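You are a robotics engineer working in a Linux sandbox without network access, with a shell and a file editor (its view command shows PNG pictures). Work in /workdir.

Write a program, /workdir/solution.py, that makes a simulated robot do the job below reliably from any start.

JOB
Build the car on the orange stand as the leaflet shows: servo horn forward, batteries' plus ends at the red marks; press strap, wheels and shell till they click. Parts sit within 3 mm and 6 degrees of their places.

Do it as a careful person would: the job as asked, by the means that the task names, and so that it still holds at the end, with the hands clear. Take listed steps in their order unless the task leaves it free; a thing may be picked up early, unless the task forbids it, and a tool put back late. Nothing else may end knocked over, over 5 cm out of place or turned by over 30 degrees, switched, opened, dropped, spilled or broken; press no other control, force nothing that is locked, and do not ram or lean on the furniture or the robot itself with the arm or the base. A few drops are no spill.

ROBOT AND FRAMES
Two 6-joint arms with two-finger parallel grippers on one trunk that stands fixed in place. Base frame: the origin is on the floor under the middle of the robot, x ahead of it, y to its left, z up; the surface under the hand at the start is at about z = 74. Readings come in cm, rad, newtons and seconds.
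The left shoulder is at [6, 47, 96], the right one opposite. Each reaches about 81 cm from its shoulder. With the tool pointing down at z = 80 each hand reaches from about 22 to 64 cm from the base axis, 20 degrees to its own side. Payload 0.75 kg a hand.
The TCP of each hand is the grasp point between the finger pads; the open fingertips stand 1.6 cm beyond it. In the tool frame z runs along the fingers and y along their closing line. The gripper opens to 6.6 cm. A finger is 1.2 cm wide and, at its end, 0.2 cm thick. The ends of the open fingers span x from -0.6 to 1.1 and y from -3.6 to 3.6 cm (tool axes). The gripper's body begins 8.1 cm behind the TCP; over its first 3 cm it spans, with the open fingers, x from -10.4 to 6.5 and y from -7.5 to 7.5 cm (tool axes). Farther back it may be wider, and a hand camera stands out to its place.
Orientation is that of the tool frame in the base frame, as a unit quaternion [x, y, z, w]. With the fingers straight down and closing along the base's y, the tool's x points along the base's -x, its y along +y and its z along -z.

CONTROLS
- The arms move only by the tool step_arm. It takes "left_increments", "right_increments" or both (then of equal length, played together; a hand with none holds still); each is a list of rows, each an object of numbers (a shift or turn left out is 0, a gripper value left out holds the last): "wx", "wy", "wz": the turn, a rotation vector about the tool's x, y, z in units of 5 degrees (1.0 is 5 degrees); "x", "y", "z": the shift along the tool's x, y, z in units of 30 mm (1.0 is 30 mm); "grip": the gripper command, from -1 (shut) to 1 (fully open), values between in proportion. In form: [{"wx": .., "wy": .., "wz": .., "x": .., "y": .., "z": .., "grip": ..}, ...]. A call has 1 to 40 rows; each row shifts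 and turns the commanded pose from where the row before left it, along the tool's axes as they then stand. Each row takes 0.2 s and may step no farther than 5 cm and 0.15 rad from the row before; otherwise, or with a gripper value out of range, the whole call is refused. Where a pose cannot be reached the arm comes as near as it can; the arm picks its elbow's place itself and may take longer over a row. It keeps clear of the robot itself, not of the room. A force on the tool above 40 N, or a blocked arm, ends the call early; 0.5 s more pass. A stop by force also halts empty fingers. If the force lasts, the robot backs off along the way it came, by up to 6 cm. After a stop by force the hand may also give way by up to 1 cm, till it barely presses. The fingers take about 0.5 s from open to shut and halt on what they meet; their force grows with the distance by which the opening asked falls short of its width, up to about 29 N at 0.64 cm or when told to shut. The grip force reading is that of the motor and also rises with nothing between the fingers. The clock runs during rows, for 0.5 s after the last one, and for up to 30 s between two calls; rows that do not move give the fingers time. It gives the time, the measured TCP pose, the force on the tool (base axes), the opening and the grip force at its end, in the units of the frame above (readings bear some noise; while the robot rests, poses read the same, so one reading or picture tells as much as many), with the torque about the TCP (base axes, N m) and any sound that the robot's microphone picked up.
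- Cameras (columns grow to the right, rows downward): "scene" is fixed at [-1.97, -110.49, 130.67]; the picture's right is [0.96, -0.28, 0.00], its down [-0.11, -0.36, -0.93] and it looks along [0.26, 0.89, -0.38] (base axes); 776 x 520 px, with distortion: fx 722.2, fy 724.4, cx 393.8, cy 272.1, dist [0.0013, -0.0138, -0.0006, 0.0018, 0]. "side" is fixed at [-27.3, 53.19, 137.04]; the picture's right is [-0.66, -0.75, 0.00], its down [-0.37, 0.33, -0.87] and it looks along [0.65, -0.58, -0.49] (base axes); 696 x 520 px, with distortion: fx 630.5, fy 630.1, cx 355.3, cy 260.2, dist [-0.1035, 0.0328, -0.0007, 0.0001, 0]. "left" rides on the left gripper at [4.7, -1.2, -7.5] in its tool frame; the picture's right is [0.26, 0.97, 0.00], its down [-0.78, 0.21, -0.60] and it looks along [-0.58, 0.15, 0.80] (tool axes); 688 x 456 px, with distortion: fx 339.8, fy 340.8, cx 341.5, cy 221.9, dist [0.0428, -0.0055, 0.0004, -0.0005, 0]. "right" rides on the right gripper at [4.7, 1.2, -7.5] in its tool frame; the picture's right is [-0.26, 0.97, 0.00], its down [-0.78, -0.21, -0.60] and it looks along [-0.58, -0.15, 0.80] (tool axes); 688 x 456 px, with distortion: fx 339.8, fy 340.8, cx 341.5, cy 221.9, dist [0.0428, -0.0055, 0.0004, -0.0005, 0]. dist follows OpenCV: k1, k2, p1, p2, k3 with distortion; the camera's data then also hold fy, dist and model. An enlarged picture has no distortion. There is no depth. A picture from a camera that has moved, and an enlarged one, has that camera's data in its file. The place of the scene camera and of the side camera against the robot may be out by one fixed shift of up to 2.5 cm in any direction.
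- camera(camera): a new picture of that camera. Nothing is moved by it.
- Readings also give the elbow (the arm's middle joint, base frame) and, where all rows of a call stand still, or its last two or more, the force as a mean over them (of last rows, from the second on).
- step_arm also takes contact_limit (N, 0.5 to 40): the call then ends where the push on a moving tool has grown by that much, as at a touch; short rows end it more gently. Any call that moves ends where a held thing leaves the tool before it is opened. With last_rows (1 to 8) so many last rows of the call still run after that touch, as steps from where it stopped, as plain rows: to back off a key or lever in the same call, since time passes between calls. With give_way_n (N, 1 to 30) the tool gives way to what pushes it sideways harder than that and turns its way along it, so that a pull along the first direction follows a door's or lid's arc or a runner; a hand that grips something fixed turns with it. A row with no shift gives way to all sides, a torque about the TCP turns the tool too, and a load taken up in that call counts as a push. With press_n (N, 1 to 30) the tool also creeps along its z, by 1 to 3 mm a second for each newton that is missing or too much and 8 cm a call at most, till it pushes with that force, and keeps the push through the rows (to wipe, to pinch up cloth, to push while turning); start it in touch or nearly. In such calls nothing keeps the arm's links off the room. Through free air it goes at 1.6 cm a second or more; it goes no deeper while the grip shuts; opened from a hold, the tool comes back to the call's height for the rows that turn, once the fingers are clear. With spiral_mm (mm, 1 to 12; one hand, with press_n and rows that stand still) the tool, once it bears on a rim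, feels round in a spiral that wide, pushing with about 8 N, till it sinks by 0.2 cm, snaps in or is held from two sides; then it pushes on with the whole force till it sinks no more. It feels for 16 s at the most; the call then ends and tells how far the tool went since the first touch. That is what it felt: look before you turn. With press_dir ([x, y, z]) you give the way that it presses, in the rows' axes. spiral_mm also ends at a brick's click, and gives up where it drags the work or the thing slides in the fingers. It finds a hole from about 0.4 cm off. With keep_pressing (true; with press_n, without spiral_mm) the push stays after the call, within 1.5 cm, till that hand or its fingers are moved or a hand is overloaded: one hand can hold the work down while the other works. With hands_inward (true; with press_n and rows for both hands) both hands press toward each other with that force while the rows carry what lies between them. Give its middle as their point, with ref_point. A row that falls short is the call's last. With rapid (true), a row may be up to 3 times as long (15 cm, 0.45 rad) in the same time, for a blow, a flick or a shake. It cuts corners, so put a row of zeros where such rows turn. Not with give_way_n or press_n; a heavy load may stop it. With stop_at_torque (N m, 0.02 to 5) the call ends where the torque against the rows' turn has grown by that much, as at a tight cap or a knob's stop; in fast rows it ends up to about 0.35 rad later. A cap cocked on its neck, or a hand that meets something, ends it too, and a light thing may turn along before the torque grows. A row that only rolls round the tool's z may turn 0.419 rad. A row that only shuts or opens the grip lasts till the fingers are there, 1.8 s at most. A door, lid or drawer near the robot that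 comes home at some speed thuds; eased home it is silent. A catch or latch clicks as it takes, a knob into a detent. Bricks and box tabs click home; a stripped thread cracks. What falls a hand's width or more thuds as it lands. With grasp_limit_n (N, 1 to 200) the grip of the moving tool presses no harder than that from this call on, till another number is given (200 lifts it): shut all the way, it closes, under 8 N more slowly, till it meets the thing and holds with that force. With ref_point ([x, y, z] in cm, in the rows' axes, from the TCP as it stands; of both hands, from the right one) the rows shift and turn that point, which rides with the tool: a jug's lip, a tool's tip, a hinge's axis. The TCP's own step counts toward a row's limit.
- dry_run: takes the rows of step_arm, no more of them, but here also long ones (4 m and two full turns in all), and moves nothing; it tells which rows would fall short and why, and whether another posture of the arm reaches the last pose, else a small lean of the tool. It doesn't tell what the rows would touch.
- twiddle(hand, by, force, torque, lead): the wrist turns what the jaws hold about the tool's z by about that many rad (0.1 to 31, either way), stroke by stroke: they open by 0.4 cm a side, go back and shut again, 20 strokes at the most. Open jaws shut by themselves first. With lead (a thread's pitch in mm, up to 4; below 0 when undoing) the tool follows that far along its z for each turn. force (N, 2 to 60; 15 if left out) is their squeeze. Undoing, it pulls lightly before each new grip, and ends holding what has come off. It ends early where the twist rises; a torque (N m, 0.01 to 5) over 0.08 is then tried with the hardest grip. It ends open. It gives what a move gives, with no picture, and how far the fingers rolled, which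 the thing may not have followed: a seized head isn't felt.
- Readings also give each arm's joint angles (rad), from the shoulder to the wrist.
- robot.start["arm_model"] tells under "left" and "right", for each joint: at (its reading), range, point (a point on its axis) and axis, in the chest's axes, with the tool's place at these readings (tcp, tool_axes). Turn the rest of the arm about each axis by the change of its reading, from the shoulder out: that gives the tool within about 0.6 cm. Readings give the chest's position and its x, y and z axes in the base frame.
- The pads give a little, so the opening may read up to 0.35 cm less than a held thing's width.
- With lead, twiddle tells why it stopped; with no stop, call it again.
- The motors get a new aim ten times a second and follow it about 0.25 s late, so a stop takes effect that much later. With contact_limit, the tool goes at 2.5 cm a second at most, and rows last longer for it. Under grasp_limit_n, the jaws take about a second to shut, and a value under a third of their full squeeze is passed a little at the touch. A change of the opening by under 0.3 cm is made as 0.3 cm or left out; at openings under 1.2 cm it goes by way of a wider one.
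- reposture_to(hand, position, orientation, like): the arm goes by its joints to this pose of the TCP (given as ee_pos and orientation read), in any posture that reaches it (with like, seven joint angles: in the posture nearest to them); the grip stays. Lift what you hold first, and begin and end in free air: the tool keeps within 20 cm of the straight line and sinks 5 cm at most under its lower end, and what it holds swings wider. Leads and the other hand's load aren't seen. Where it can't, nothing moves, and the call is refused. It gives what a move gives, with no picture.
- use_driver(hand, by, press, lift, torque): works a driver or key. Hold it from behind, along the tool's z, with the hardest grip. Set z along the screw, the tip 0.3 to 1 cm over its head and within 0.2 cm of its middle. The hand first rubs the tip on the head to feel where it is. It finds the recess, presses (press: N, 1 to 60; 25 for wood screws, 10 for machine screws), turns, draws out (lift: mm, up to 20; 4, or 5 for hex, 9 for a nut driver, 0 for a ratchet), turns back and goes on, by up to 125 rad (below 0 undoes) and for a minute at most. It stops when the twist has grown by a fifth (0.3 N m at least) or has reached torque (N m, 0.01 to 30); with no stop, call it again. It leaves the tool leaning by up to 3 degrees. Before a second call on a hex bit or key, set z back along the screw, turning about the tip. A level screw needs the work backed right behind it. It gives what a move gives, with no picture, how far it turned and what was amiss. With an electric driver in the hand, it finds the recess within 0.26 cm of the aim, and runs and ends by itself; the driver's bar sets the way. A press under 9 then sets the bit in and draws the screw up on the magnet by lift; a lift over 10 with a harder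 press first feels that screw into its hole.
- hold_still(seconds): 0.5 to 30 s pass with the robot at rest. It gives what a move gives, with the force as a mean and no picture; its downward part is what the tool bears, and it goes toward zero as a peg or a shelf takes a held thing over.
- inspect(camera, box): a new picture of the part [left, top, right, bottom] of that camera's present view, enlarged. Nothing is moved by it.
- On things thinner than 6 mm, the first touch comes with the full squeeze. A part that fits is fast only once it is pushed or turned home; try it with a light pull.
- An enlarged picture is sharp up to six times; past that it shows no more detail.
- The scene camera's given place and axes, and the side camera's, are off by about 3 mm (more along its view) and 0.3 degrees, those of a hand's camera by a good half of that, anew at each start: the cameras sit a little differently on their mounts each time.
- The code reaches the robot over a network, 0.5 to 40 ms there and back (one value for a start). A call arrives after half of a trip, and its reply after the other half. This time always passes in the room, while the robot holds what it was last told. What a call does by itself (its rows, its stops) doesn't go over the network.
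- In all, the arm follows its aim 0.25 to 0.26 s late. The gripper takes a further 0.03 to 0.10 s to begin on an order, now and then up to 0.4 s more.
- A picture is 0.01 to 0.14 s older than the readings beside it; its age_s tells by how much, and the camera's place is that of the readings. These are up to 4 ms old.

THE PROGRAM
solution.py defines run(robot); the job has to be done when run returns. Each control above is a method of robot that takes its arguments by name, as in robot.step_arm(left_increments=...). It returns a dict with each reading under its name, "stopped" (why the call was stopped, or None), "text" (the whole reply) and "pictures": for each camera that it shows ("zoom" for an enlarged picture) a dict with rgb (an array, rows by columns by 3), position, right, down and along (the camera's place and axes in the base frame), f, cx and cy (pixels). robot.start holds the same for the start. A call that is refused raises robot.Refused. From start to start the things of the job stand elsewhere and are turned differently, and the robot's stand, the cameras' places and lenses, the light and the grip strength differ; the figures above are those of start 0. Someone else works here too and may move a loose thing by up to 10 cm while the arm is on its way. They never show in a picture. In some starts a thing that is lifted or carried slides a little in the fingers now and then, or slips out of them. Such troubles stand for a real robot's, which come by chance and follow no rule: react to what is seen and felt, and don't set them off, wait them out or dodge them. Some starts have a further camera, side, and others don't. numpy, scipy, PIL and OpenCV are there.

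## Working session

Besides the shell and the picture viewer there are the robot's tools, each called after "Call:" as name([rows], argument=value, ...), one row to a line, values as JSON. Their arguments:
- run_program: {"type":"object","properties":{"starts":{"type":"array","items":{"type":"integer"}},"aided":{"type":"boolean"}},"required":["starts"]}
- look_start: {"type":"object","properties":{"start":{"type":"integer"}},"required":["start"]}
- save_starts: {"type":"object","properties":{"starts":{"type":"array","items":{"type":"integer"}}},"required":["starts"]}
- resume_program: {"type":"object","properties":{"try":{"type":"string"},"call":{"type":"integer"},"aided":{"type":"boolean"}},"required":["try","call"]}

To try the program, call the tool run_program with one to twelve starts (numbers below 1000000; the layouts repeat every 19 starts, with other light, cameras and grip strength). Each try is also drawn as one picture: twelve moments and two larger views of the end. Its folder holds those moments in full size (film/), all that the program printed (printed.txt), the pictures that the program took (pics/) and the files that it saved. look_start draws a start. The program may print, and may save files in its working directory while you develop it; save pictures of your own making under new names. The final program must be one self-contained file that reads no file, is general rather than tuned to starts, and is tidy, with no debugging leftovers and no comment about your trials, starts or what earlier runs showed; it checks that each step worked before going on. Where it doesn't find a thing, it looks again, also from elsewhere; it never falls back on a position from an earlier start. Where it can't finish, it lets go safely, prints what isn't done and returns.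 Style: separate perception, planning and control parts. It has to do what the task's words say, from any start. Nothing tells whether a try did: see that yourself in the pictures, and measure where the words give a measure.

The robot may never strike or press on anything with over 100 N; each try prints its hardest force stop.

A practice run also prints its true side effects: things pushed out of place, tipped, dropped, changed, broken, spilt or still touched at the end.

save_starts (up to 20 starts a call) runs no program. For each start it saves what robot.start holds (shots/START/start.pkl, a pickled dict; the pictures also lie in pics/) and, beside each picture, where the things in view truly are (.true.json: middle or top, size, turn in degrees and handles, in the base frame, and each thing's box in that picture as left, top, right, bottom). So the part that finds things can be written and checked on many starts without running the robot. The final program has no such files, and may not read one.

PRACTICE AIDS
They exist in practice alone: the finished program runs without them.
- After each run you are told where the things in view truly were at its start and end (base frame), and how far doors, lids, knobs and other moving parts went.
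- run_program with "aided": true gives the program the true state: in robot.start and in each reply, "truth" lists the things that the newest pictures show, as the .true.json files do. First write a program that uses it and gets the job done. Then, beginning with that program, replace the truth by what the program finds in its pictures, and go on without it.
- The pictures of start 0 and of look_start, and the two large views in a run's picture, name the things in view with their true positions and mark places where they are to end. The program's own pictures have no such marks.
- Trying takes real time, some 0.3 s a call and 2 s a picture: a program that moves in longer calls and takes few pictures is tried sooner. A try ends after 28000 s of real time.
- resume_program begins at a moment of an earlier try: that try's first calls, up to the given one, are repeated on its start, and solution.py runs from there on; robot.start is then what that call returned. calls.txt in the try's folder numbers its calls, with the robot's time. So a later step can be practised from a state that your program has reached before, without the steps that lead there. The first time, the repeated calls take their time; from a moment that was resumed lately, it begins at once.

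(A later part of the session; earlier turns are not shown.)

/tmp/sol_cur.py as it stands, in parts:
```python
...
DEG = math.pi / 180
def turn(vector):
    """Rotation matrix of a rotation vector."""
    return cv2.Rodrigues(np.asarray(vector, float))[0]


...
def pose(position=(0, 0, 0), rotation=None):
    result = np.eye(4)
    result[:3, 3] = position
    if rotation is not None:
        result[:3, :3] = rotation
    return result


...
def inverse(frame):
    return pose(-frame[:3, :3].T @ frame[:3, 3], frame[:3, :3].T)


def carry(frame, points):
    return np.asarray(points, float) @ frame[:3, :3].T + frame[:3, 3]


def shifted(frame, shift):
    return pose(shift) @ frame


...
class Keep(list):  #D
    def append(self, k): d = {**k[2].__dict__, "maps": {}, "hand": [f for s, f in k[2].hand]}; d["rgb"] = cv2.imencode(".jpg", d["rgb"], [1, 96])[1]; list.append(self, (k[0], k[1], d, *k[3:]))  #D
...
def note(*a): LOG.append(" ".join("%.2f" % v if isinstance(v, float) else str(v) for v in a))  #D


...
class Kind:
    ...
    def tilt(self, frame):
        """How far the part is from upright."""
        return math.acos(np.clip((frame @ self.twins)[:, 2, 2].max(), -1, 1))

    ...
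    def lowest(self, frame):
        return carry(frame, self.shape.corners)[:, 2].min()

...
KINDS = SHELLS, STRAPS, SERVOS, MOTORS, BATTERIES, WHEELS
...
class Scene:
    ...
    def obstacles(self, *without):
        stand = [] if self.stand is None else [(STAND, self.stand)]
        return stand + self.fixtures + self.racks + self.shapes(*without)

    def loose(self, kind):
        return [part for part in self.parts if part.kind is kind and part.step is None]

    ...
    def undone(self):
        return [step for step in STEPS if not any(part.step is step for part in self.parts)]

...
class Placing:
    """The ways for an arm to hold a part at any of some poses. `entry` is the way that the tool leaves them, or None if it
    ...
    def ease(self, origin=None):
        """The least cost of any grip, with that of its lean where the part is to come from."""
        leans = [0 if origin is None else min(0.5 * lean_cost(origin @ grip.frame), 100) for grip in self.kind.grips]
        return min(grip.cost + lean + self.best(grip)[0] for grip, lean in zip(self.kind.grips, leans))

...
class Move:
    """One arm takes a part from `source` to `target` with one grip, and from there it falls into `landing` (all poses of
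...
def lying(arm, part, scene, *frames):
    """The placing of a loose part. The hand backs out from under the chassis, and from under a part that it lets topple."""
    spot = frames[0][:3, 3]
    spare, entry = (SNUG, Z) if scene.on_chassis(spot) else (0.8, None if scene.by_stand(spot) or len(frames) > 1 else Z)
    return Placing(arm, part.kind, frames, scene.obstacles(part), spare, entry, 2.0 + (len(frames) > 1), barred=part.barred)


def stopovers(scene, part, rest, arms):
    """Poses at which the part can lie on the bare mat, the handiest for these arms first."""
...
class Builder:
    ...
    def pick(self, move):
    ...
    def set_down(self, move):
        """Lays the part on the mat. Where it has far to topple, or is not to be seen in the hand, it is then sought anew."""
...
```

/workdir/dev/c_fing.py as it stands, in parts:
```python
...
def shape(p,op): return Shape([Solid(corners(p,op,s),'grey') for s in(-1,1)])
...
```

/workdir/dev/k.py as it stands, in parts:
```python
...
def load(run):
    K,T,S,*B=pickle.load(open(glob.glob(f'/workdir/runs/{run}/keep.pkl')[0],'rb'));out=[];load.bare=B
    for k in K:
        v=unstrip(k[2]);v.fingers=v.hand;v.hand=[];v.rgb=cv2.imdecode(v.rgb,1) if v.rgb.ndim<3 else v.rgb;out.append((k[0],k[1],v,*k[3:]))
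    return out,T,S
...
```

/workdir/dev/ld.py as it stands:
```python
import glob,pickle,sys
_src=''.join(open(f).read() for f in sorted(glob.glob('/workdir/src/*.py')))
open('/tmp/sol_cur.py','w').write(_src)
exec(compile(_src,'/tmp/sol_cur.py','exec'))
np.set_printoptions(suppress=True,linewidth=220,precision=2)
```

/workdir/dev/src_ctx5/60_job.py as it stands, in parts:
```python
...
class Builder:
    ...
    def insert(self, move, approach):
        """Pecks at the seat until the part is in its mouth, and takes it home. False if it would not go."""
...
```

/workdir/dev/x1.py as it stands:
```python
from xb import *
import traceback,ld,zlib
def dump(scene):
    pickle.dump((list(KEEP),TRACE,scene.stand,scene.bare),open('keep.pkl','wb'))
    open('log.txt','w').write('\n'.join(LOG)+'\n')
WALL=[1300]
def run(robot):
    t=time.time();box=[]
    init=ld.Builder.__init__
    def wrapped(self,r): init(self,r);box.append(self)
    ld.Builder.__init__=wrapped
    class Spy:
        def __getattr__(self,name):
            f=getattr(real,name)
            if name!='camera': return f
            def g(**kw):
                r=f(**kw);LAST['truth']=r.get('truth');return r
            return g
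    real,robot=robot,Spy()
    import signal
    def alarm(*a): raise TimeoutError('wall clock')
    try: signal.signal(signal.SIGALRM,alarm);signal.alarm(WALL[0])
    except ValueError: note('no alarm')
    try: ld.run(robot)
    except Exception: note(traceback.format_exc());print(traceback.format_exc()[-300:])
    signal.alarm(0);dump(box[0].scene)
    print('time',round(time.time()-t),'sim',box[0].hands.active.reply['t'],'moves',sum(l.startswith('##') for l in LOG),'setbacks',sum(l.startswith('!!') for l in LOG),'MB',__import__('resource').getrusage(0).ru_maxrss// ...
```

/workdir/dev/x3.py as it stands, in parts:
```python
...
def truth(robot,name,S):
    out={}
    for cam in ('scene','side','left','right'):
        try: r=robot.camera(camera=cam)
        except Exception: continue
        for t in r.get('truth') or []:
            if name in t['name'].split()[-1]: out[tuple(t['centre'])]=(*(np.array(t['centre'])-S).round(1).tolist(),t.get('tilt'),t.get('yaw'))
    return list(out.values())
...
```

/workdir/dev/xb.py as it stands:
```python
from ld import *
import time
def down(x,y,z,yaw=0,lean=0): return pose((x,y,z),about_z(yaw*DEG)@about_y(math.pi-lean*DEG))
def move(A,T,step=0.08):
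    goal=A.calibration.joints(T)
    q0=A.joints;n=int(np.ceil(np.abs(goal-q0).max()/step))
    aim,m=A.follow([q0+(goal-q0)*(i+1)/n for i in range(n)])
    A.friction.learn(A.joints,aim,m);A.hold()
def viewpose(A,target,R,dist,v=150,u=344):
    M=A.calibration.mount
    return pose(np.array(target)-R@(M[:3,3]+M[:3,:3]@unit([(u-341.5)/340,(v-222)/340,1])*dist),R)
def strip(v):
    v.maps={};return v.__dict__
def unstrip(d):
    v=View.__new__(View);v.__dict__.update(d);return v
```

Call:
resume_program(try="028_start102", call=555, aided=true)

```text
start 102: the program ran to its end; ended at 1006 s after 35 calls; force stops 0; side effects: none; picture: runs/037_start102/film.png
truly, at the start (base frame, cm): club motor middle [23.9, -11.8, 74.8], turned -146.0 degrees; steering servo middle [29.4, 5.4, 74.9], turned -39.0 degrees; race battery middle [43.5, -14.6, 74.9], turned 90.0 degrees; race battery middle [43.5, -18.8, 74.9], turned 90.0 degrees; race battery middle [43.5, -23.0, 74.9], turned 90.0 degrees; race battery middle [43.5, -27.2, 74.9], turned 90.0 degrees; motor strap middle [36.5, 10.8, 74.6], turned 52.0 degrees; race wheel middle [29.5, -14.7, 75.6], turned 0.0 degrees; race wheel middle [29.5, -19.3, 75.6], turned 0.0 degrees; race wheel middle [29.5, 19.3, 75.6], turned 180.0 degrees; race wheel middle [29.5, 14.7, 75.6], turned 180.0 degrees; blue body shell middle [52.3, 32.9, 75.9], turned -12.0 degrees; model car leaflet middle [56.0, 0.5, 88.3], turned -91.0 degrees
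truly, at the end (base frame, cm): club motor middle [42.1, 0.0, 80.0], turned -180.0 degrees; steering servo middle [34.0, 0.0, 80.2], turned 90.0 degrees; race battery middle [37.8, 0.6, 79.8], turned -90.0 degrees; race battery middle [37.7, -0.7, 79.8], turned 90.0 degrees; race battery middle [37.7, 2.1, 79.8], turned 90.0 degrees; race battery middle [37.8, -2.1, 79.8], turned -90.0 degrees; motor strap middle [41.8, 0.0, 80.4], turned -90.0 degrees; race wheel middle [34.1, -3.0, 80.0], turned 0.0 degrees; race wheel middle [43.5, -3.0, 80.0], turned 0.0 degrees; race wheel middle [43.5, 3.0, 80.0], turned 180.0 degrees; race wheel middle [34.1, 3.0, 80.0], turned 180.0 degrees; blue body shell middle [38.7, 0.0, 81.2], turned 91.0 degrees; junior prize cup middle [46.5, -67.5, 78.9], turned -81.0 degrees; green paint pot middle [53.0, -53.0, 76.2], turned -85.0 degrees; white paint pot middle [53.8, -47.8, 76.2], turned -87.0 degrees; red paint pot middle [58.5, -45.5, 76.2], turned -110.0 degrees
Stopped: the stand is not to be seen
Not done: motor, motor strap, steering servo, battery in bay 1, battery in bay 3, battery in bay 2, battery in bay 4, front left wheel, rear left wheel, front right wheel, rear right wheel, body shell
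time 20 sim 1006.0 moves 0 setbacks 0 MB 208
```

View /workdir/runs/037_start102/film.png

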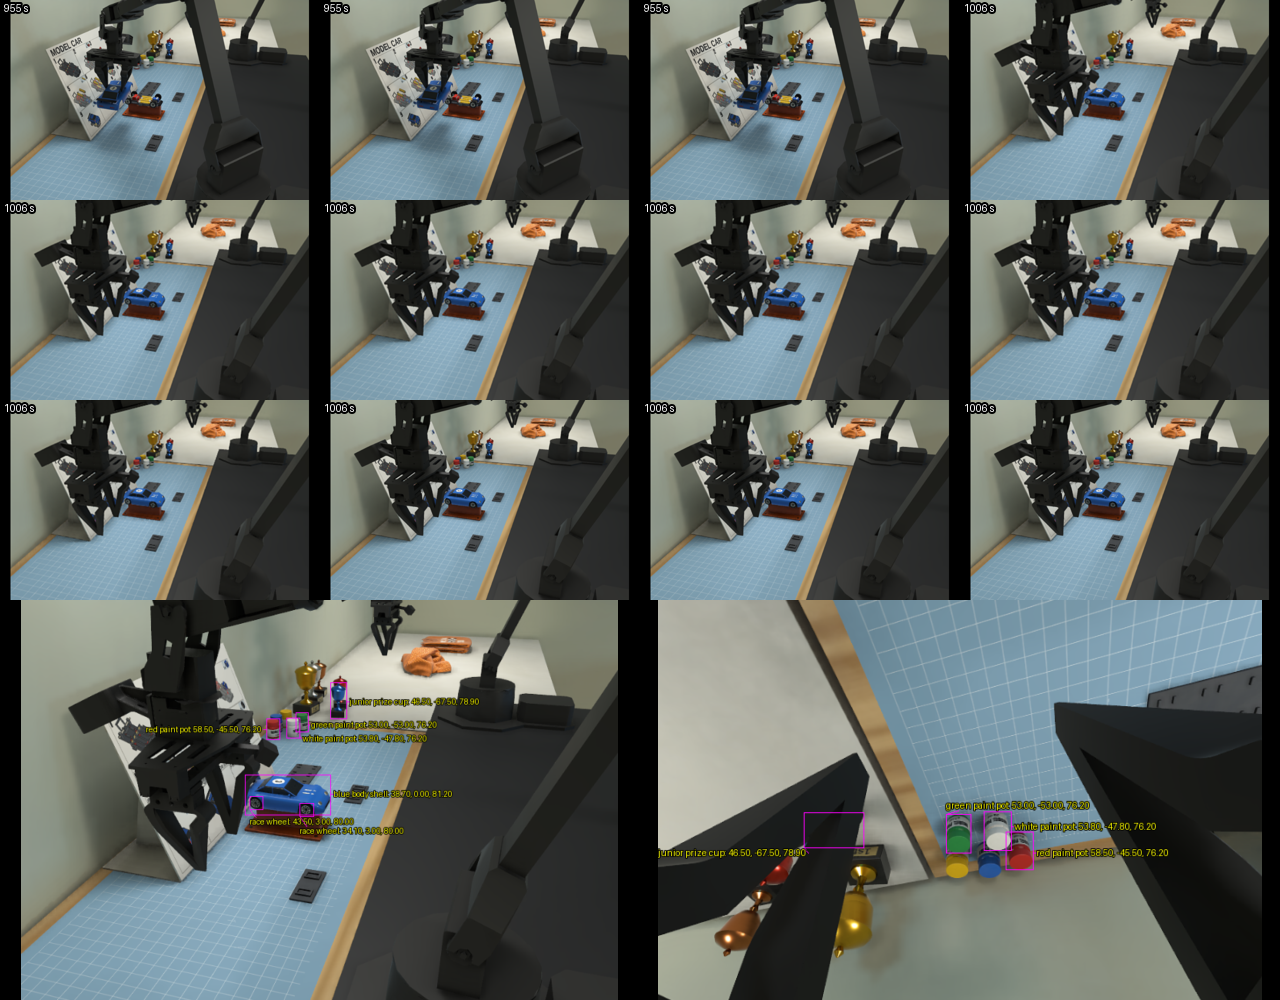

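```bash
cd /workdir; cat runs/037_start102/log.txt; grep -n "shell\|!!" runs/028_start102/log.txt | tail -40; sed -n 545,560p runs/028_start102/calls.txt | cut -c1-200
```

```text
fingers right [-0.11  0.05  0.01] 0.99
fingers left [-0.02  0.08  0.03] 0.98
stand right [49.91 -3.39 79.25] yaw -36 up 1.00  0.07 0.30 0.41
stand right [46.1   8.99 79.25] yaw 144 up 1.00  0.17 -0.05 0.43
stand right [46.7  10.46 79.25] yaw -168 up 1.00  0.00 0.00 0.00
501:   see shell [37.11 12.5  74.  ] yaw -97 up 1.00  0.51 0.75 0.23
502: search ['shell'] [69.5 -5.5] left False
503:!! Setback no shell can be reached call 571
504: search ['shell'] [36.5 15. ] left True
505:   see shell [35.73 18.27 74.  ] yaw 65 up 1.00  0.12 0.52 0.96
506: search ['shell'] [26.5  3.5] left True
507:   see shell [34.89 19.86 74.  ] yaw 90 up 1.00  0.00 0.96 0.23
508: search ['shell'] [36. -5.] left True
509:   see shell [36.21 18.77 74.  ] yaw 68 up 1.00  0.23 0.79 0.35
510: search ['shell'] [18.  -4.5] left True
511: search ['shell'] [42. 33.] left True
512:   see shell [35.32 16.89 74.  ] yaw -122 up 1.00  0.33 0.52 0.13
513: search ['shell'] [24. 33.] left True
514: search ['shell'] [18. -5.] left True
515: search ['shell'] [69.  5.] left False
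516: search ['shell'] [69.5 19. ] left True
517: search ['shell'] [24. 17.] left True
518:   see shell [36.56 16.84 74.  ] yaw 69 up 1.00  0.25 0.47 1.00
519: search ['shell'] [18. -5.] left True
520: search ['shell'] [ 35.5 -25.5] right True
521:!! Setback no shell can be reached call 585
522: search ['shell'] [27.  4.] right True
523: search ['shell'] [37.  20.5] left True
524:   see shell [35.84 16.58 74.  ] yaw 68 up 1.00  0.32 0.39 0.96
525: search ['shell'] [18. 16.] left True
526:   see shell [36.9  17.72 74.  ] yaw 66 up 1.00  0.20 0.47 1.00
527: search ['shell'] [35.5 -5.5] left True
528:   see shell [34.46 19.13 74.  ] yaw 94 up 1.00  0.21 0.84 0.25
529: search ['shell'] [18.  17.5] left True
530:   see shell [35.91 17.16 74.  ] yaw 71 up 1.00  0.24 0.44 1.00
531: search ['shell'] [19.  31.5] left True
532:   see shell [34.59 17.79 74.  ] yaw -148 up 1.00  0.36 0.48 0.25
533: search ['shell'] [18.  9.] left True
534:   see shell [36.68 17.95 74.  ] yaw 66 up 1.00  0.21 0.48 1.00
535: search ['shell'] [69.   5.5] left False
536: search ['shell'] [45.5 39.5] left True
537: search ['shell'] [ 35.5 -22. ] right True
538: search ['shell'] [ 24.  -26.5] right True
539: search ['shell'] [69. -8.] right False
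540:!! Setback no shell can be reached call 598
545 932.3 s inspect
546 934.6 s step_arm
547 936.0 s step_arm
548 938.3 s step_arm
549 939.7 s step_arm
550 942.0 s step_arm
551 942.8 s step_arm
552 944.2 s step_arm
553 946.4 s step_arm
554 955.1 s step_arm
555 960.7 s step_arm
556 961.5 s reposture_to
557 970.1 s step_arm
558 972.6 s step_arm
559 972.7 s camera
560 973.0 s inspect
```

```bash
cd /workdir; cat > dev/x7.py <<'EOF'
"""dev harness: lays a part down overturned, then lets the program right it"""
from xb import *
import ld,x1,x3
CFG=dict(kind='shell',times=2,angles=(125,-125))
def run(robot):
    kind=next(k for k in KINDS if k.name==CFG['kind']);adv=ld.Builder.advance;undone=ld.Scene.undone;n=[0];t0=time.time()
    def und(self): return [s for s in undone(self) if s.kind is kind]
    def advance(self,step):
        sc=self.scene;parts=sc.loose(kind)
        if self.move is None and parts: note('@@ truth',x3.truth(robot,kind.name,np.array([0,0,74.])),'believed',parts[0].frame[:3,3],round(kind.tilt(parts[0].frame)/DEG),'t',round(time.time()-t0))
        if self.move is None and parts and kind.tilt(parts[0].frame)<0.2 and n[0]<CFG['times']:
            part=parts[0];moves=[]
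            for arm in self.hands.arms:
                src=lying(arm,part,sc,part.frame)
                if src.ease()==np.inf: continue
                for frame in stopovers(sc,part,kind.rests[0],[arm])[:48]:
                    t=frame@pose(rotation=turn(CFG['angles'][n[0]%len(CFG['angles'])]*DEG*Y));t=shifted(t,(frame[:3,3]-carry(t,kind.shape.middle))*(1,1,0));t=shifted(t,(74.3-kind.lowest(t))*Z)
                    moves.append(Move(part,src,Placing(arm,kind,[t],sc.obstacles(part),0.8,None,3)))
            mv=min(moves,key=lambda m:m.cost);n[0]+=1;note('@@ sabotage',mv.cost)
            if mv.cost<np.inf:
                mv.landing=mv.target@pose(rotation=turn(50*DEG*Y));self.pick(mv);self.set_down(mv);return
        adv(self,step)
    ld.Builder.advance=advance;ld.Scene.undone=und;ld.Builder.ATTEMPTS=20
    x1.run(robot)
EOF
cat > solution.py <<'EOF'
import sys; sys.path.insert(0,'/workdir/dev')
from x7 import run, CFG, x1
x1.WALL[0]=700
EOF
```

```text
(no output)
```

Call:
run_program(starts=[7,4], aided=true)

```text
start 7: the program ran to its end; ended at 296 s after 148 calls; force stops 0; side effects: none; picture: runs/038_start7/film.png
truly, at the start (base frame, cm): club motor middle [23.9, -11.8, 74.8], turned -146.0 degrees; steering servo middle [29.4, 5.4, 74.9], turned -39.0 degrees; race battery middle [43.5, -14.6, 74.9], turned 90.0 degrees; race battery middle [43.5, -18.8, 74.9], turned 90.0 degrees; race battery middle [43.5, -23.0, 74.9], turned 90.0 degrees; race battery middle [43.5, -27.2, 74.9], turned 90.0 degrees; motor strap middle [36.5, 10.8, 74.6], turned 52.0 degrees; race wheel middle [29.5, -14.7, 75.6], turned 0.0 degrees; race wheel middle [29.5, -19.3, 75.6], turned 0.0 degrees; race wheel middle [29.5, 19.3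, 75.6], turned -180.0 degrees; race wheel middle [29.5, 14.7, 75.6], turned -180.0 degrees; blue body shell middle [52.2, 32.9, 75.9], turned -12.0 degrees; model car leaflet middle [56.0, 0.5, 88.3], turned -90.0 degrees
truly, at the end (base frame, cm): club motor middle [23.9, -11.8, 74.8], turned -146.0 degrees; steering servo middle [28.7, 4.9, 74.9], turned -40.0 degrees; race battery middle [43.5, -18.8, 74.9], turned 90.0 degrees; race battery middle [43.5, -23.0, 74.9], turned 90.0 degrees; race battery middle [43.5, -27.2, 74.9], turned 90.0 degrees; motor strap middle [38.0, 10.2, 74.6], turned 103.0 degrees; race wheel middle [29.5, -14.7, 75.6], turned 0.0 degrees; race wheel middle [29.5, -19.3, 75.6], turned 0.0 degrees; race wheel middle [29.4, 19.4, 75.7], turned 180.0 degrees; race wheel middle [29.3, 16.2, 75.1], turned -170.0 degrees; blue body shell middle [38.7, 0.0, 81.1], turned 90.0 degrees; white paint pot middle [53.8, -47.8, 76.2], turned -87.0 degrees; green paint pot middle [53.0, -53.0, 76.2], turned -85.0 degrees; junior prize cup middle [46.5, -67.5, 78.9], turned -81.0 degrees; red paint pot middle [58.5, -45.5, 76.2], turned -110.0 degrees; yellow paint pot middle [58.0, -54.5, 76.2], turned -70.0 degrees
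The car is built.
time 164 sim 296.0 moves 3 setbacks 1 MB 237

start 4: the program ran to its end; ended at 199 s after 120 calls; force stops 0; side effects: none; picture: runs/038_start4/film.png
truly, at the start (base frame, cm): club motor middle [27.8, 23.4, 74.8], turned -47.0 degrees; steering servo middle [39.9, 9.2, 74.9], turned -14.0 degrees; race battery middle [43.5, -19.6, 74.9], turned 90.0 degrees; race battery middle [43.5, -23.8, 74.9], turned 90.0 degrees; race battery middle [43.5, -28.0, 74.9], turned 90.0 degrees; race battery middle [43.5, -32.2, 74.9], turned 90.0 degrees; motor strap middle [26.9, -1.1, 74.6], turned -51.0 degrees; race wheel middle [29.5, -19.7, 75.6], turned 0.0 degrees; race wheel middle [29.5, -24.3, 75.6], turned 0.0 degrees; race wheel middle [29.5, 14.3, 75.6], turned -180.0 degrees; race wheel middle [29.5, 9.7, 75.6], turned -180.0 degrees; blue body shell middle [46.4, 27.0, 75.9], turned 107.0 degrees; model car leaflet middle [55.8, -5.7, 88.3], turned -91.0 degrees
truly, at the end (base frame, cm): club motor middle [27.8, 23.4, 74.8], turned -47.0 degrees; steering servo middle [39.9, 9.2, 74.9], turned -14.0 degrees; race battery middle [43.5, -19.6, 74.9], turned 90.0 degrees; race battery middle [43.5, -23.8, 74.9], turned 90.0 degrees; race battery middle [43.5, -28.0, 74.9], turned 90.0 degrees; race battery middle [43.5, -32.2, 74.9], turned 90.0 degrees; motor strap middle [26.9, -1.1, 74.6], turned -51.0 degrees; race wheel middle [29.5, -19.7, 75.6], turned 0.0 degrees; race wheel middle [29.5, -24.3, 75.6], turned 0.0 degrees; race wheel middle [29.5, 14.3, 75.6], turned -180.0 degrees; race wheel middle [29.5, 9.7, 75.6], turned -180.0 degrees; blue body shell middle [38.7, -5.0, 81.1], turned 90.0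 degrees; white paint pot middle [53.8, -52.8, 76.2], turned -87.0 degrees; green paint pot middle [53.0, -58.0, 76.2], turned -85.0 degrees; junior prize cup middle [46.5, -72.5, 78.9], turned -81.0 degrees; red paint pot middle [58.5, -50.5, 76.2], turned -110.0 degrees
The car is built.
time 99 sim 199.3 moves 2 setbacks 0 MB 277
```

```bash
cd /workdir; for s in 7 4; do echo == $s; grep -v "settle\|peck\|push\|press\|route" runs/038_start$s/log.txt | cut -c1-220 | sed -n '/@@/,$p'; done
```

```text
== 7
@@ truth [(52.2, 32.9, 1.9, 0, -12.0)] believed [50.73 33.96 74.  ] 0 t 44
@@ sabotage inf
## body shell left True from [50.73 33.96 74.  ] to [37.22  0.96 79.24] cost 2.32 call 15
   see shell [50.76 33.94 74.  ] yaw -102 up 1.00  0.92 0.77 0.67
  grasp 4.44 4.63 from 6.43 [-0.05  0.04  0.03]
!! Interrupted stopped in row 22 (left hand): the held thing left the tool; the commanded pose is now the measured one call 28
 search ['shell'] [34.72  4.53] left True
   see shell [32.32 16.12 77.58] yaw 86 up -0.98  0.63 0.73 0.98
   askew shell [32.38 16.17 77.79] yaw 84 up -0.99  0.89 0.73 0.99 [([33.7, 15.5, 76.1], 170, -4.0)]
   askew flat [32.33 16.13 77.58] yaw 86 up -0.98  0.61 0.73 0.99 False
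@@ truth [(33.7, 15.5, 2.1, 170, -4.0)] believed [32.38 16.17 77.79] 171 t 85
## body shell left False from [32.38 16.17 77.79] to [ 34.   -19.42  80.5 ] cost 36.57 call 31
   see shell [32.48 16.18 77.82] yaw 85 up -0.98  0.96 0.68 0.65
  grasp 0.30 0.25 from 2.05 [ 0.01 -0.03  0.03]
  hold [ 0.1   0.01 -0.04] [-0.87 10.82 -1.17] 0.69 0.12 0.77
 search ['shell'] [ 34.   -15.46] right True
   see shell [ 33.98 -14.27  74.  ] yaw 83 up 1.00  0.90 0.71 0.97
@@ truth [(35.4, -15.3, 2.1, 4, 172.0)] believed [ 33.98 -14.27  74.  ] 0 t 128
@@ sabotage inf
## body shell right True from [ 33.98 -14.27  74.  ] to [37.22  0.96 79.24] cost 1.86 call 55
   see shell [ 33.86 -14.24  74.01] yaw 82 up 1.00  0.80 0.74 0.67
  grasp 4.44 4.63 from 6.43 [-0.03  0.03 -0.01]
  hold [-0.19 -0.03 -0.17] [ 0.23 -3.19 -0.54] 0.91 0.67 0.64
  stand [0. 0. 0.] 0.03 0.00
  room 1.87 1.38
== 4
@@ truth [(46.4, 27.0, 1.9, 0, 107.0)] believed [48.84 26.97 74.  ] 0 t 46
@@ sabotage inf
## body shell left False from [48.84 26.97 74.  ] to [38.  3. 74.] cost 4.43 call 16
   see shell [48.86 26.95 74.  ] yaw 17 up 1.00  0.97 0.63 0.49
  grasp 4.45 4.63 from 6.43 [ 0.05  0.07 -0.03]
  hold [-0.04 -0.03  0.04] [ 0.39 -0.41 -0.31] 0.92 0.62 0.45
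@@ truth [(35.5, 3.1, 1.9, 0, 90.0)] believed [38.  3. 74.] 0 t 71
@@ sabotage inf
## body shell right True from [38.  3. 74.] to [41.22 -4.99 79.24] cost 2.30 call 37
   see shell [37.97  3.07 74.  ] yaw 0 up 1.00  0.93 0.78 0.75
  grasp 4.45 4.63 from 5.53 [-0.03  0.05 -0.04]
  hold [ 0.03 -0.04  0.09] [ 0.36  0.43 -0.03] 0.94 0.74 0.64
  stand [0. 0. 0.] 0.06 0.00
  room 2.09 0.45
```

View /workdir/runs/038_start7/film.png

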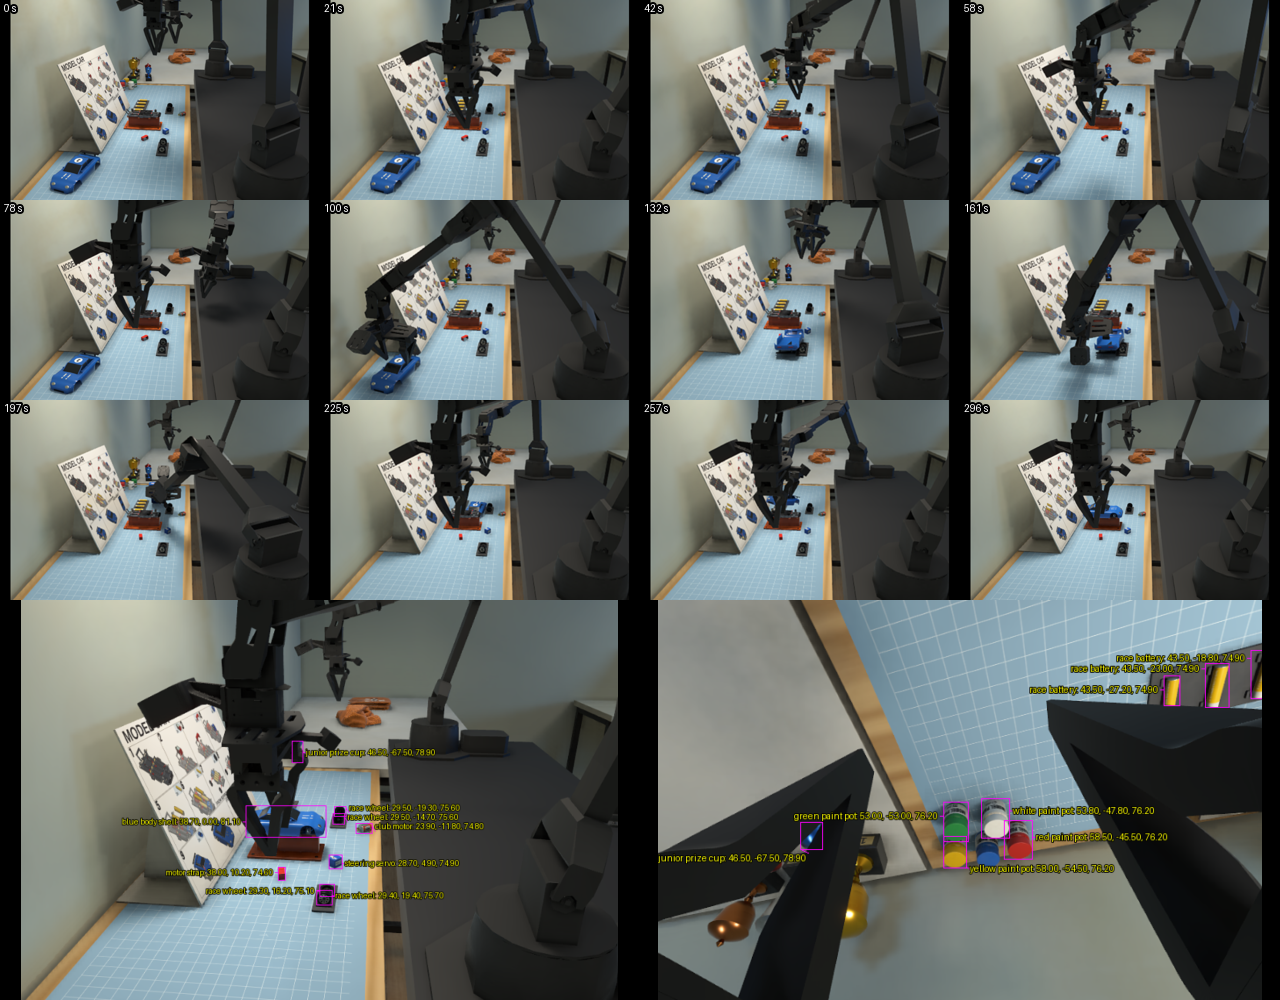

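```bash
cd /workdir; cat > dev/o10.py <<'EOF'
from xb import *
for run in ('038_start7','028_start102'):
    K,T,stand,bare=pickle.load(open(f'/workdir/runs/{run}/keep.pkl','rb'))
    for i,t in enumerate(T):
        if t[3]['stopped']:
            for j in (i-1,i):
                s,rows,_,r,aim,tool=T[j]
                print(run,j,s,len(rows),r['t'],r['stopped'],(inverse(stand)@tool)[:3,3],tool[:3,2],r[s+'_force'],r[s+'_grip_width'],r.get('heard'))
            print(T[i][3]['text'][:600])
            print(np.array([[q.get(k,0)*3 for k in 'xyz']+[q.get(k,0)*5 for k in ('wx','wy','wz')] for q in T[i][1]]).round(1)[:26])
EOF
dev/r o10.py; grep -n "route\|leaflet" runs/038_start7/log.txt
```

```text
038_start7 26 left 40 117.0 None [ 4.09 16.05 10.69] [ 0.05 -0.02 -1.  ] [-12.2, 11.5, -3.2] 4.44 None
038_start7 27 left 30 122.3 stopped in row 22 (left hand): the held thing left the tool; the commanded pose is now the measured one [-1.53  3.57  9.66] [ 0.11 -0.   -0.99] [5.7, -8.4, 2.3] 0.0 None
t: 122.3
left_ee_pos: [36.9, 4.09, 90.67]
left_orientation: [0.999, 0.028, 0.029, 0.011]
left_force: [5.7, -8.4, 2.3]
left_wrist_torque: [0.3, 0.08, 0.06]
left_grip_width: 0.0
left_gripper_force: 26.1
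left_joint angles: [0.96, 0.63, 0.0, 1.147, -0.037, 1.314, -2.119]
left_elbow: [18.9, 28.59, 116.7]
right_ee_pos: [31.96, -46.95, 98.81]
right_orientation: [0.026, 1.0, 0.006, -0.007]
right_force: [1.3, 0.5, 1.1]
right_wrist_torque: [-0.01, 0.0, 0.0]
right_grip_width: 6.6
right_gripper_force: 0.2
right_joint angles: [-0.009, -0.286, 0.0, 2.115, 0.014, 1.326, 0.038]
right_elbow: [3.2, -47.01, 126.
[[-0.5 -0.4  0.  -0.2  0.1  4.9]
 [-0.5 -0.3  0.  -0.2  0.1  4.9]
 [-0.6 -0.3  0.  -0.2  0.1  4.9]
 [-0.6 -0.2  0.  -0.2  0.1  4.9]
 [-0.6 -0.2  0.  -0.2  0.1  4.9]
 [-0.6 -0.2  0.  -0.2  0.2  4.9]
 [-0.6 -0.1  0.  -0.1  0.2  4.8]
 [-0.6 -0.1  0.  -0.1  0.2  4.8]
 [-0.6 -0.   0.  -0.1  0.2  4.8]
 [-0.6  0.   0.  -0.1  0.2  4.8]
 [-0.6  0.1  0.  -0.1  0.2  4.8]
 [-0.6  0.1  0.  -0.1  0.2  4.8]
 [-0.6  0.2 -0.  -0.1  0.2  4.8]
 [-0.6  0.2  0.  -0.1  0.2  4.8]
 [-0.6  0.2 -0.  -0.1  0.2  4.8]
 [-0.6  0.3 -0.  -0.1  0.2  4.8]
 [-0.6  0.3 -0.  -0.   0.2  4.8]
 [-0.5  0.4 -0.  -0.   0.2  4.8]
 [-0.5  0.4 -0.  -0.   0.2  4.8]
 [-0.5  0.4 -0.  -0.   0.2  4.8]
 [ 0.6  0.9  0.8 -0.1 -0.1 -0.2]
 [ 0.5  0.9  0.8 -0.   0.   0. ]
 [ 0.5  0.8  0.8 -0.   0.   0. ]
 [ 0.5  0.8  0.9 -0.   0.   0. ]
 [ 0.4  0.7  0.9 -0.   0.   0. ]
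 [ 0.4  0.7  1.  -0.   0.   0. ]]
028_start102 419 left 40 955.1 None [ 3.6  15.54 10.67] [ 0.05 -0.01 -1.  ] [-11.7, 11.0, -0.8] 4.58 None
028_start102 420 left 29 960.7 stopped in row 23 (left hand): the held thing left the tool; the commanded pose is now the measured one [-0.72  2.18  8.65] [ 0.12 -0.   -0.99] [2.7, -4.0, 1.6] 0.0 None
t: 960.7
left_ee_pos: [37.53, 2.72, 89.62]
left_orientation: [0.999, 0.026, 0.031, 0.011]
left_force: [2.7, -4.0, 1.6]
left_wrist_torque: [0.25, 0.1, 0.0]
left_grip_width: 0.0
left_gripper_force: 16.1
left_joint angles: [0.967, 0.698, 0.0, 1.061, -0.04, 1.33, -2.115]
left_elbow: [19.49, 27.41, 115.2]
right_ee_pos: [30.25, -46.99, 98.68]
right_orientation: [0.025, 1.0, 0.01, -0.005]
right_force: [0.2, -0.2, 0.2]
right_wrist_torque: [-0.03, -0.01, 0.01]
right_grip_width: 6.59
right_gripper_force: 0.1
right_joint angles: [-0.016, -0.347, 0.0, 2.173, 0.021, 1.325, 0.03]
right_elbow: [1.39, -46.9, 
[[-0.5 -0.3  0.  -0.2  0.1  4.9]
 [-0.6 -0.3  0.  -0.2  0.1  4.9]
 [-0.6 -0.2  0.  -0.2  0.1  4.9]
 [-0.6 -0.2  0.  -0.2  0.2  4.9]
 [-0.6 -0.2  0.  -0.2  0.2  4.9]
 [-0.6 -0.1  0.  -0.2  0.2  4.9]
 [-0.6 -0.1  0.  -0.1  0.2  4.9]
 [-0.6 -0.   0.  -0.1  0.2  4.9]
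 [-0.6  0.   0.  -0.1  0.2  4.9]
 [-0.6  0.1  0.  -0.1  0.2  4.9]
 [-0.6  0.1  0.  -0.1  0.2  4.9]
 [-0.6  0.2  0.  -0.1  0.2  4.8]
 [-0.6  0.2  0.  -0.1  0.2  4.8]
 [-0.6  0.2 -0.  -0.1  0.2  4.8]
 [-0.6  0.3 -0.  -0.1  0.2  4.8]
 [-0.6  0.3 -0.  -0.   0.2  4.8]
 [-0.6  0.4 -0.  -0.   0.2  4.8]
 [-0.5  0.4 -0.  -0.   0.2  4.8]
 [-0.5  0.4 -0.  -0.   0.2  4.8]
 [ 0.7  0.9  0.8 -0.1 -0.1 -0.2]
 [ 0.6  0.9  0.8 -0.   0.   0. ]
 [ 0.5  0.8  0.8 -0.   0.   0. ]
 [ 0.5  0.8  0.9 -0.   0.   0. ]
 [ 0.4  0.7  0.9 -0.   0.   0. ]
 [ 0.4  0.7  1.  -0.  -0.   0. ]
 [ 0.   0.   0.   0.   0.   0. ]]
5:leaflet [10.17  0.25] -0.14
37:  route 2 64 [81.3 90.  90.  90.  90.  90.  90.  90. ]
49:  route 2 52 [80.7 90.  90.1 90.1 90.2 90.1 90.1 90.1 88.4]
63:  route 2 68 [80.9 83.3 83.6 83.9 84.1 84.4 84.6 84.9 85.1]
```

```bash
cd /workdir; cat > solution.py <<'EOF'
import sys; sys.path.insert(0,'/workdir/dev')
from x1 import run
EOF
```

```text
(no output)
```

Call:
run_program(starts=[129,102,135,144], aided=true)

```text
start 129: the program ran to its end; ended at 1000 s after 540 calls; force stops 0; side effects: none; picture: runs/039_start129/film.png
truly, at the start (base frame, cm): club motor middle [26.8, 20.1, 74.8], turned -81.0 degrees; steering servo middle [29.4, -0.8, 74.9], turned 119.0 degrees; race battery middle [43.5, -24.6, 74.9], turned 90.0 degrees; race battery middle [43.5, -28.8, 74.9], turned 90.0 degrees; race battery middle [43.5, -33.0, 74.9], turned 90.0 degrees; race battery middle [43.5, -37.2, 74.9], turned 90.0 degrees; motor strap middle [37.3, -1.7, 74.6], turned -47.0 degrees; race wheel middle [29.5, -24.7, 75.6], turned 0.0 degrees; race wheel middle [29.5, -29.3, 75.6], turned 0.0 degrees; race wheel middle [29.5, 9.3, 75.6], turned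 180.0 degrees; race wheel middle [29.5, 4.7, 75.6], turned 180.0 degrees; blue body shell middle [36.2, 34.7, 75.9], turned -73.0 degrees; model car leaflet middle [56.4, -6.0, 88.3], turned -89.0 degrees
truly, at the end (base frame, cm): club motor middle [42.2, -10.0, 80.0], turned 180.0 degrees; steering servo middle [34.1, -10.0, 80.2], turned 90.0 degrees; race battery middle [37.7, -10.7, 79.8], turned 90.0 degrees; race battery middle [37.7, -8.0, 79.8], turned 90.0 degrees; race battery middle [37.8, -12.1, 79.8], turned -90.0 degrees; race battery middle [37.8, -9.3, 79.8], turned -90.0 degrees; motor strap middle [41.8, -10.0, 80.4], turned -90.0 degrees; race wheel middle [34.1, -13.0, 80.0], turned 0.0 degrees; race wheel middle [43.5, -13.0, 80.0], turned 0.0 degrees; race wheel middle [43.5, -7.0, 80.0], turned -180.0 degrees; race wheel middle [34.1, -7.0, 80.0], turned -180.0 degrees; blue body shell middle [38.7, -10.0, 81.1], turned 90.0 degrees; white paint pot middle [53.8, -57.8, 76.2], turned -87.0 degrees; green paint pot middle [53.0, -63.0, 76.2], turned -85.0 degrees; red paint pot middle [58.5, -55.5, 76.2], turned -110.0 degrees; blue paint pot middle [59.2, -60.0, 76.2], turned -115.0 degrees
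The car is built.
time 526 sim 1000.2 moves 15 setbacks 1 MB 236

start 102: the program ran to its end; ended at 2293 s after 1207 calls; force stops 0; side effects: none; picture: runs/039_start102/film.png
truly, at the start (base frame, cm): club motor middle [23.9, -11.8, 74.8], turned -146.0 degrees; steering servo middle [29.4, 5.4, 74.9], turned -39.0 degrees; race battery middle [43.5, -14.6, 74.9], turned 90.0 degrees; race battery middle [43.5, -18.8, 74.9], turned 90.0 degrees; race battery middle [43.5, -23.0, 74.9], turned 90.0 degrees; race battery middle [43.5, -27.2, 74.9], turned 90.0 degrees; motor strap middle [36.5, 10.8, 74.6], turned 52.0 degrees; race wheel middle [29.5, -14.7, 75.6], turned 0.0 degrees; race wheel middle [29.5, -19.3, 75.6], turned 0.0 degrees; race wheel middle [29.5, 19.3, 75.6], turned 180.0 degrees; race wheel middle [29.5, 14.7, 75.6], turned 180.0 degrees; blue body shell middle [52.3, 32.9, 75.9], turned -12.0 degrees; model car leaflet middle [56.0, 0.5, 88.3], turned -91.0 degrees
truly, at the end (base frame, cm): club motor middle [23.9, -11.8, 74.8], turned -146.0 degrees; steering servo middle [29.4, 5.4, 74.9], turned -39.0 degrees; race battery middle [43.5, -14.6, 74.9], turned 90.0 degrees; race battery middle [43.5, -18.8, 74.9], turned 90.0 degrees; race battery middle [43.5, -23.0, 74.9], turned 90.0 degrees; race battery middle [43.5, -27.2, 74.9], turned 90.0 degrees; motor strap middle [36.5, 10.8, 74.6], turned 52.0 degrees; race wheel middle [29.5, -14.7, 75.6], turned 0.0 degrees; race wheel middle [29.5, -19.3, 75.6], turned 0.0 degrees; race wheel middle [29.5, 19.3, 75.6], turned 180.0 degrees; race wheel middle [29.5, 14.7, 75.6], turned 180.0 degrees; blue body shell middle [52.3, 32.9, 75.9], turned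 -12.0 degrees; white paint pot middle [53.8, -47.8, 76.2], turned -87.0 degrees; green paint pot middle [53.0, -53.0, 76.2], turned -85.0 degrees; junior prize cup middle [46.5, -67.5, 78.9], turned -81.0 degrees; red paint pot middle [58.5, -45.5, 76.2], turned -110.0 degrees
Stopped: motor: no motor can be reached
Not done: motor, motor strap, steering servo, battery in bay 1, battery in bay 3, battery in bay 2, battery in bay 4, front left wheel, rear left wheel, front right wheel, rear right wheel, body shell
time 2175 sim 2292.8 moves 0 setbacks 14 MB 284

start 135: the program ran to its end; ended at 1478 s after 783 calls; force stops 1, the hardest at 40 N; side effects: none; picture: runs/039_start135/film.png
truly, at the start (base frame, cm): club motor middle [56.9, 25.9, 74.8], turned 68.0 degrees; steering servo middle [52.2, 13.5, 74.9], turned -173.0 degrees; race battery middle [53.5, -19.6, 74.9], turned 90.0 degrees; race battery middle [53.5, -23.8, 74.9], turned 90.0 degrees; race battery middle [53.5, -28.0, 74.9], turned 90.0 degrees; race battery middle [53.5, -32.2, 74.9], turned 90.0 degrees; motor strap middle [53.5, 21.0, 74.6], turned 165.0 degrees; race wheel middle [39.5, -19.7, 75.6], turned 0.0 degrees; race wheel middle [39.5, -24.3, 75.6], turned 0.0 degrees; race wheel middle [39.5, 14.3, 75.6], turned 180.0 degrees; race wheel middle [39.5, 9.7, 75.6], turned 180.0 degrees; blue body shell middle [49.6, 3.3, 75.9], turned 88.0 degrees; model car leaflet middle [66.4, -5.0, 88.3], turned -90.0 degrees
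truly, at the end (base frame, cm): club motor middle [52.1, -5.0, 80.0], turned 180.0 degrees; steering servo middle [44.0, -5.0, 80.2], turned 90.0 degrees; race battery middle [47.7, -3.0, 79.8], turned 90.0 degrees; race battery middle [47.7, -5.7, 79.8], turned -90.0 degrees; race battery middle [47.8, -4.3, 79.8], turned -90.0 degrees; race battery middle [47.8, -7.0, 79.8], turned -90.0 degrees; motor strap middle [51.8, -5.0, 80.4], turned 90.0 degrees; race wheel middle [44.1, -8.0, 80.0], turned 0.0 degrees; race wheel middle [53.5, -8.0, 80.0], turned 0.0 degrees; race wheel middle [44.1, -2.0, 80.0], turned 180.0 degrees; race wheel middle [53.5, -2.0, 80.0], turned 180.0 degrees; blue body shell middle [48.7, -5.0, 81.1], turned 90.0 degrees; white paint pot middle [63.8, -52.8, 76.2], turned -87.0 degrees; green paint pot middle [63.0, -58.0, 76.2], turned -85.0 degrees; junior prize cup middle [56.5, -72.5, 78.9], turned -81.0 degrees; red paint pot middle [68.5, -50.5, 76.2], turned -110.0 degrees
The car is built.
time 718 sim 1478.1 moves 18 setbacks 2 MB 262

start 144: the program ran to its end; ended at 923 s after 539 calls; force stops 0; side effects: none; picture: runs/039_start144/film.png
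truly, at the start (base frame, cm): club motor middle [30.6, -9.4, 74.8], turned 179.0 degrees; steering servo middle [43.3, -3.6, 74.9], turned 54.0 degrees; race battery middle [43.5, -29.6, 74.9], turned 90.0 degrees; race battery middle [43.5, -33.8, 74.9], turned 90.0 degrees; race battery middle [43.5, -38.0, 74.9], turned 90.0 degrees; race battery middle [43.5, -42.2, 74.9], turned 90.0 degrees; motor strap middle [35.3, -27.1, 74.6], turned -175.0 degrees; race wheel middle [29.5, -29.7, 75.6], turned 0.0 degrees; race wheel middle [29.5, -34.3, 75.6], turned 0.0 degrees; race wheel middle [29.5, 4.3, 75.6], turned 180.0 degrees; race wheel middle [29.5, -0.3, 75.6], turned 180.0 degrees; blue body shell middle [38.1, 15.8, 75.9], turned -31.0 degrees; model car leaflet middle [56.4, -15.0, 88.3], turned -90.0 degrees
truly, at the end (base frame, cm): club motor middle [42.2, -15.0, 80.0], turned -180.0 degrees; steering servo middle [34.1, -15.0, 80.2], turned 90.0 degrees; race battery middle [37.7, -14.3, 79.8], turned -90.0 degrees; race battery middle [37.7, -15.7, 79.8], turned 90.0 degrees; race battery middle [37.7, -12.9, 79.8], turned 90.0 degrees; race battery middle [37.8, -17.1, 79.8], turned -89.0 degrees; motor strap middle [41.8, -15.0, 80.4], turned 90.0 degrees; race wheel middle [34.1, -18.0, 80.0], turned 0.0 degrees; race wheel middle [43.5, -18.0, 80.0], turned 0.0 degrees; race wheel middle [43.5, -12.0, 80.0], turned -180.0 degrees; race wheel middle [34.1, -12.0, 80.0], turned 180.0 degrees; blue body shell middle [38.7, -15.0, 81.1], turned 91.0 degrees; white paint pot middle [53.8, -62.8, 76.2], turned -87.0 degrees; red paint pot middle [58.5, -60.5, 76.2], turned -110.0 degrees; green paint pot middle [53.0, -68.0, 76.2], turned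 -85.0 degrees; blue paint pot middle [59.2, -65.0, 76.2], turned -115.0 degrees
The car is built.
time 484 sim 923.0 moves 15 setbacks 1 MB 286
```

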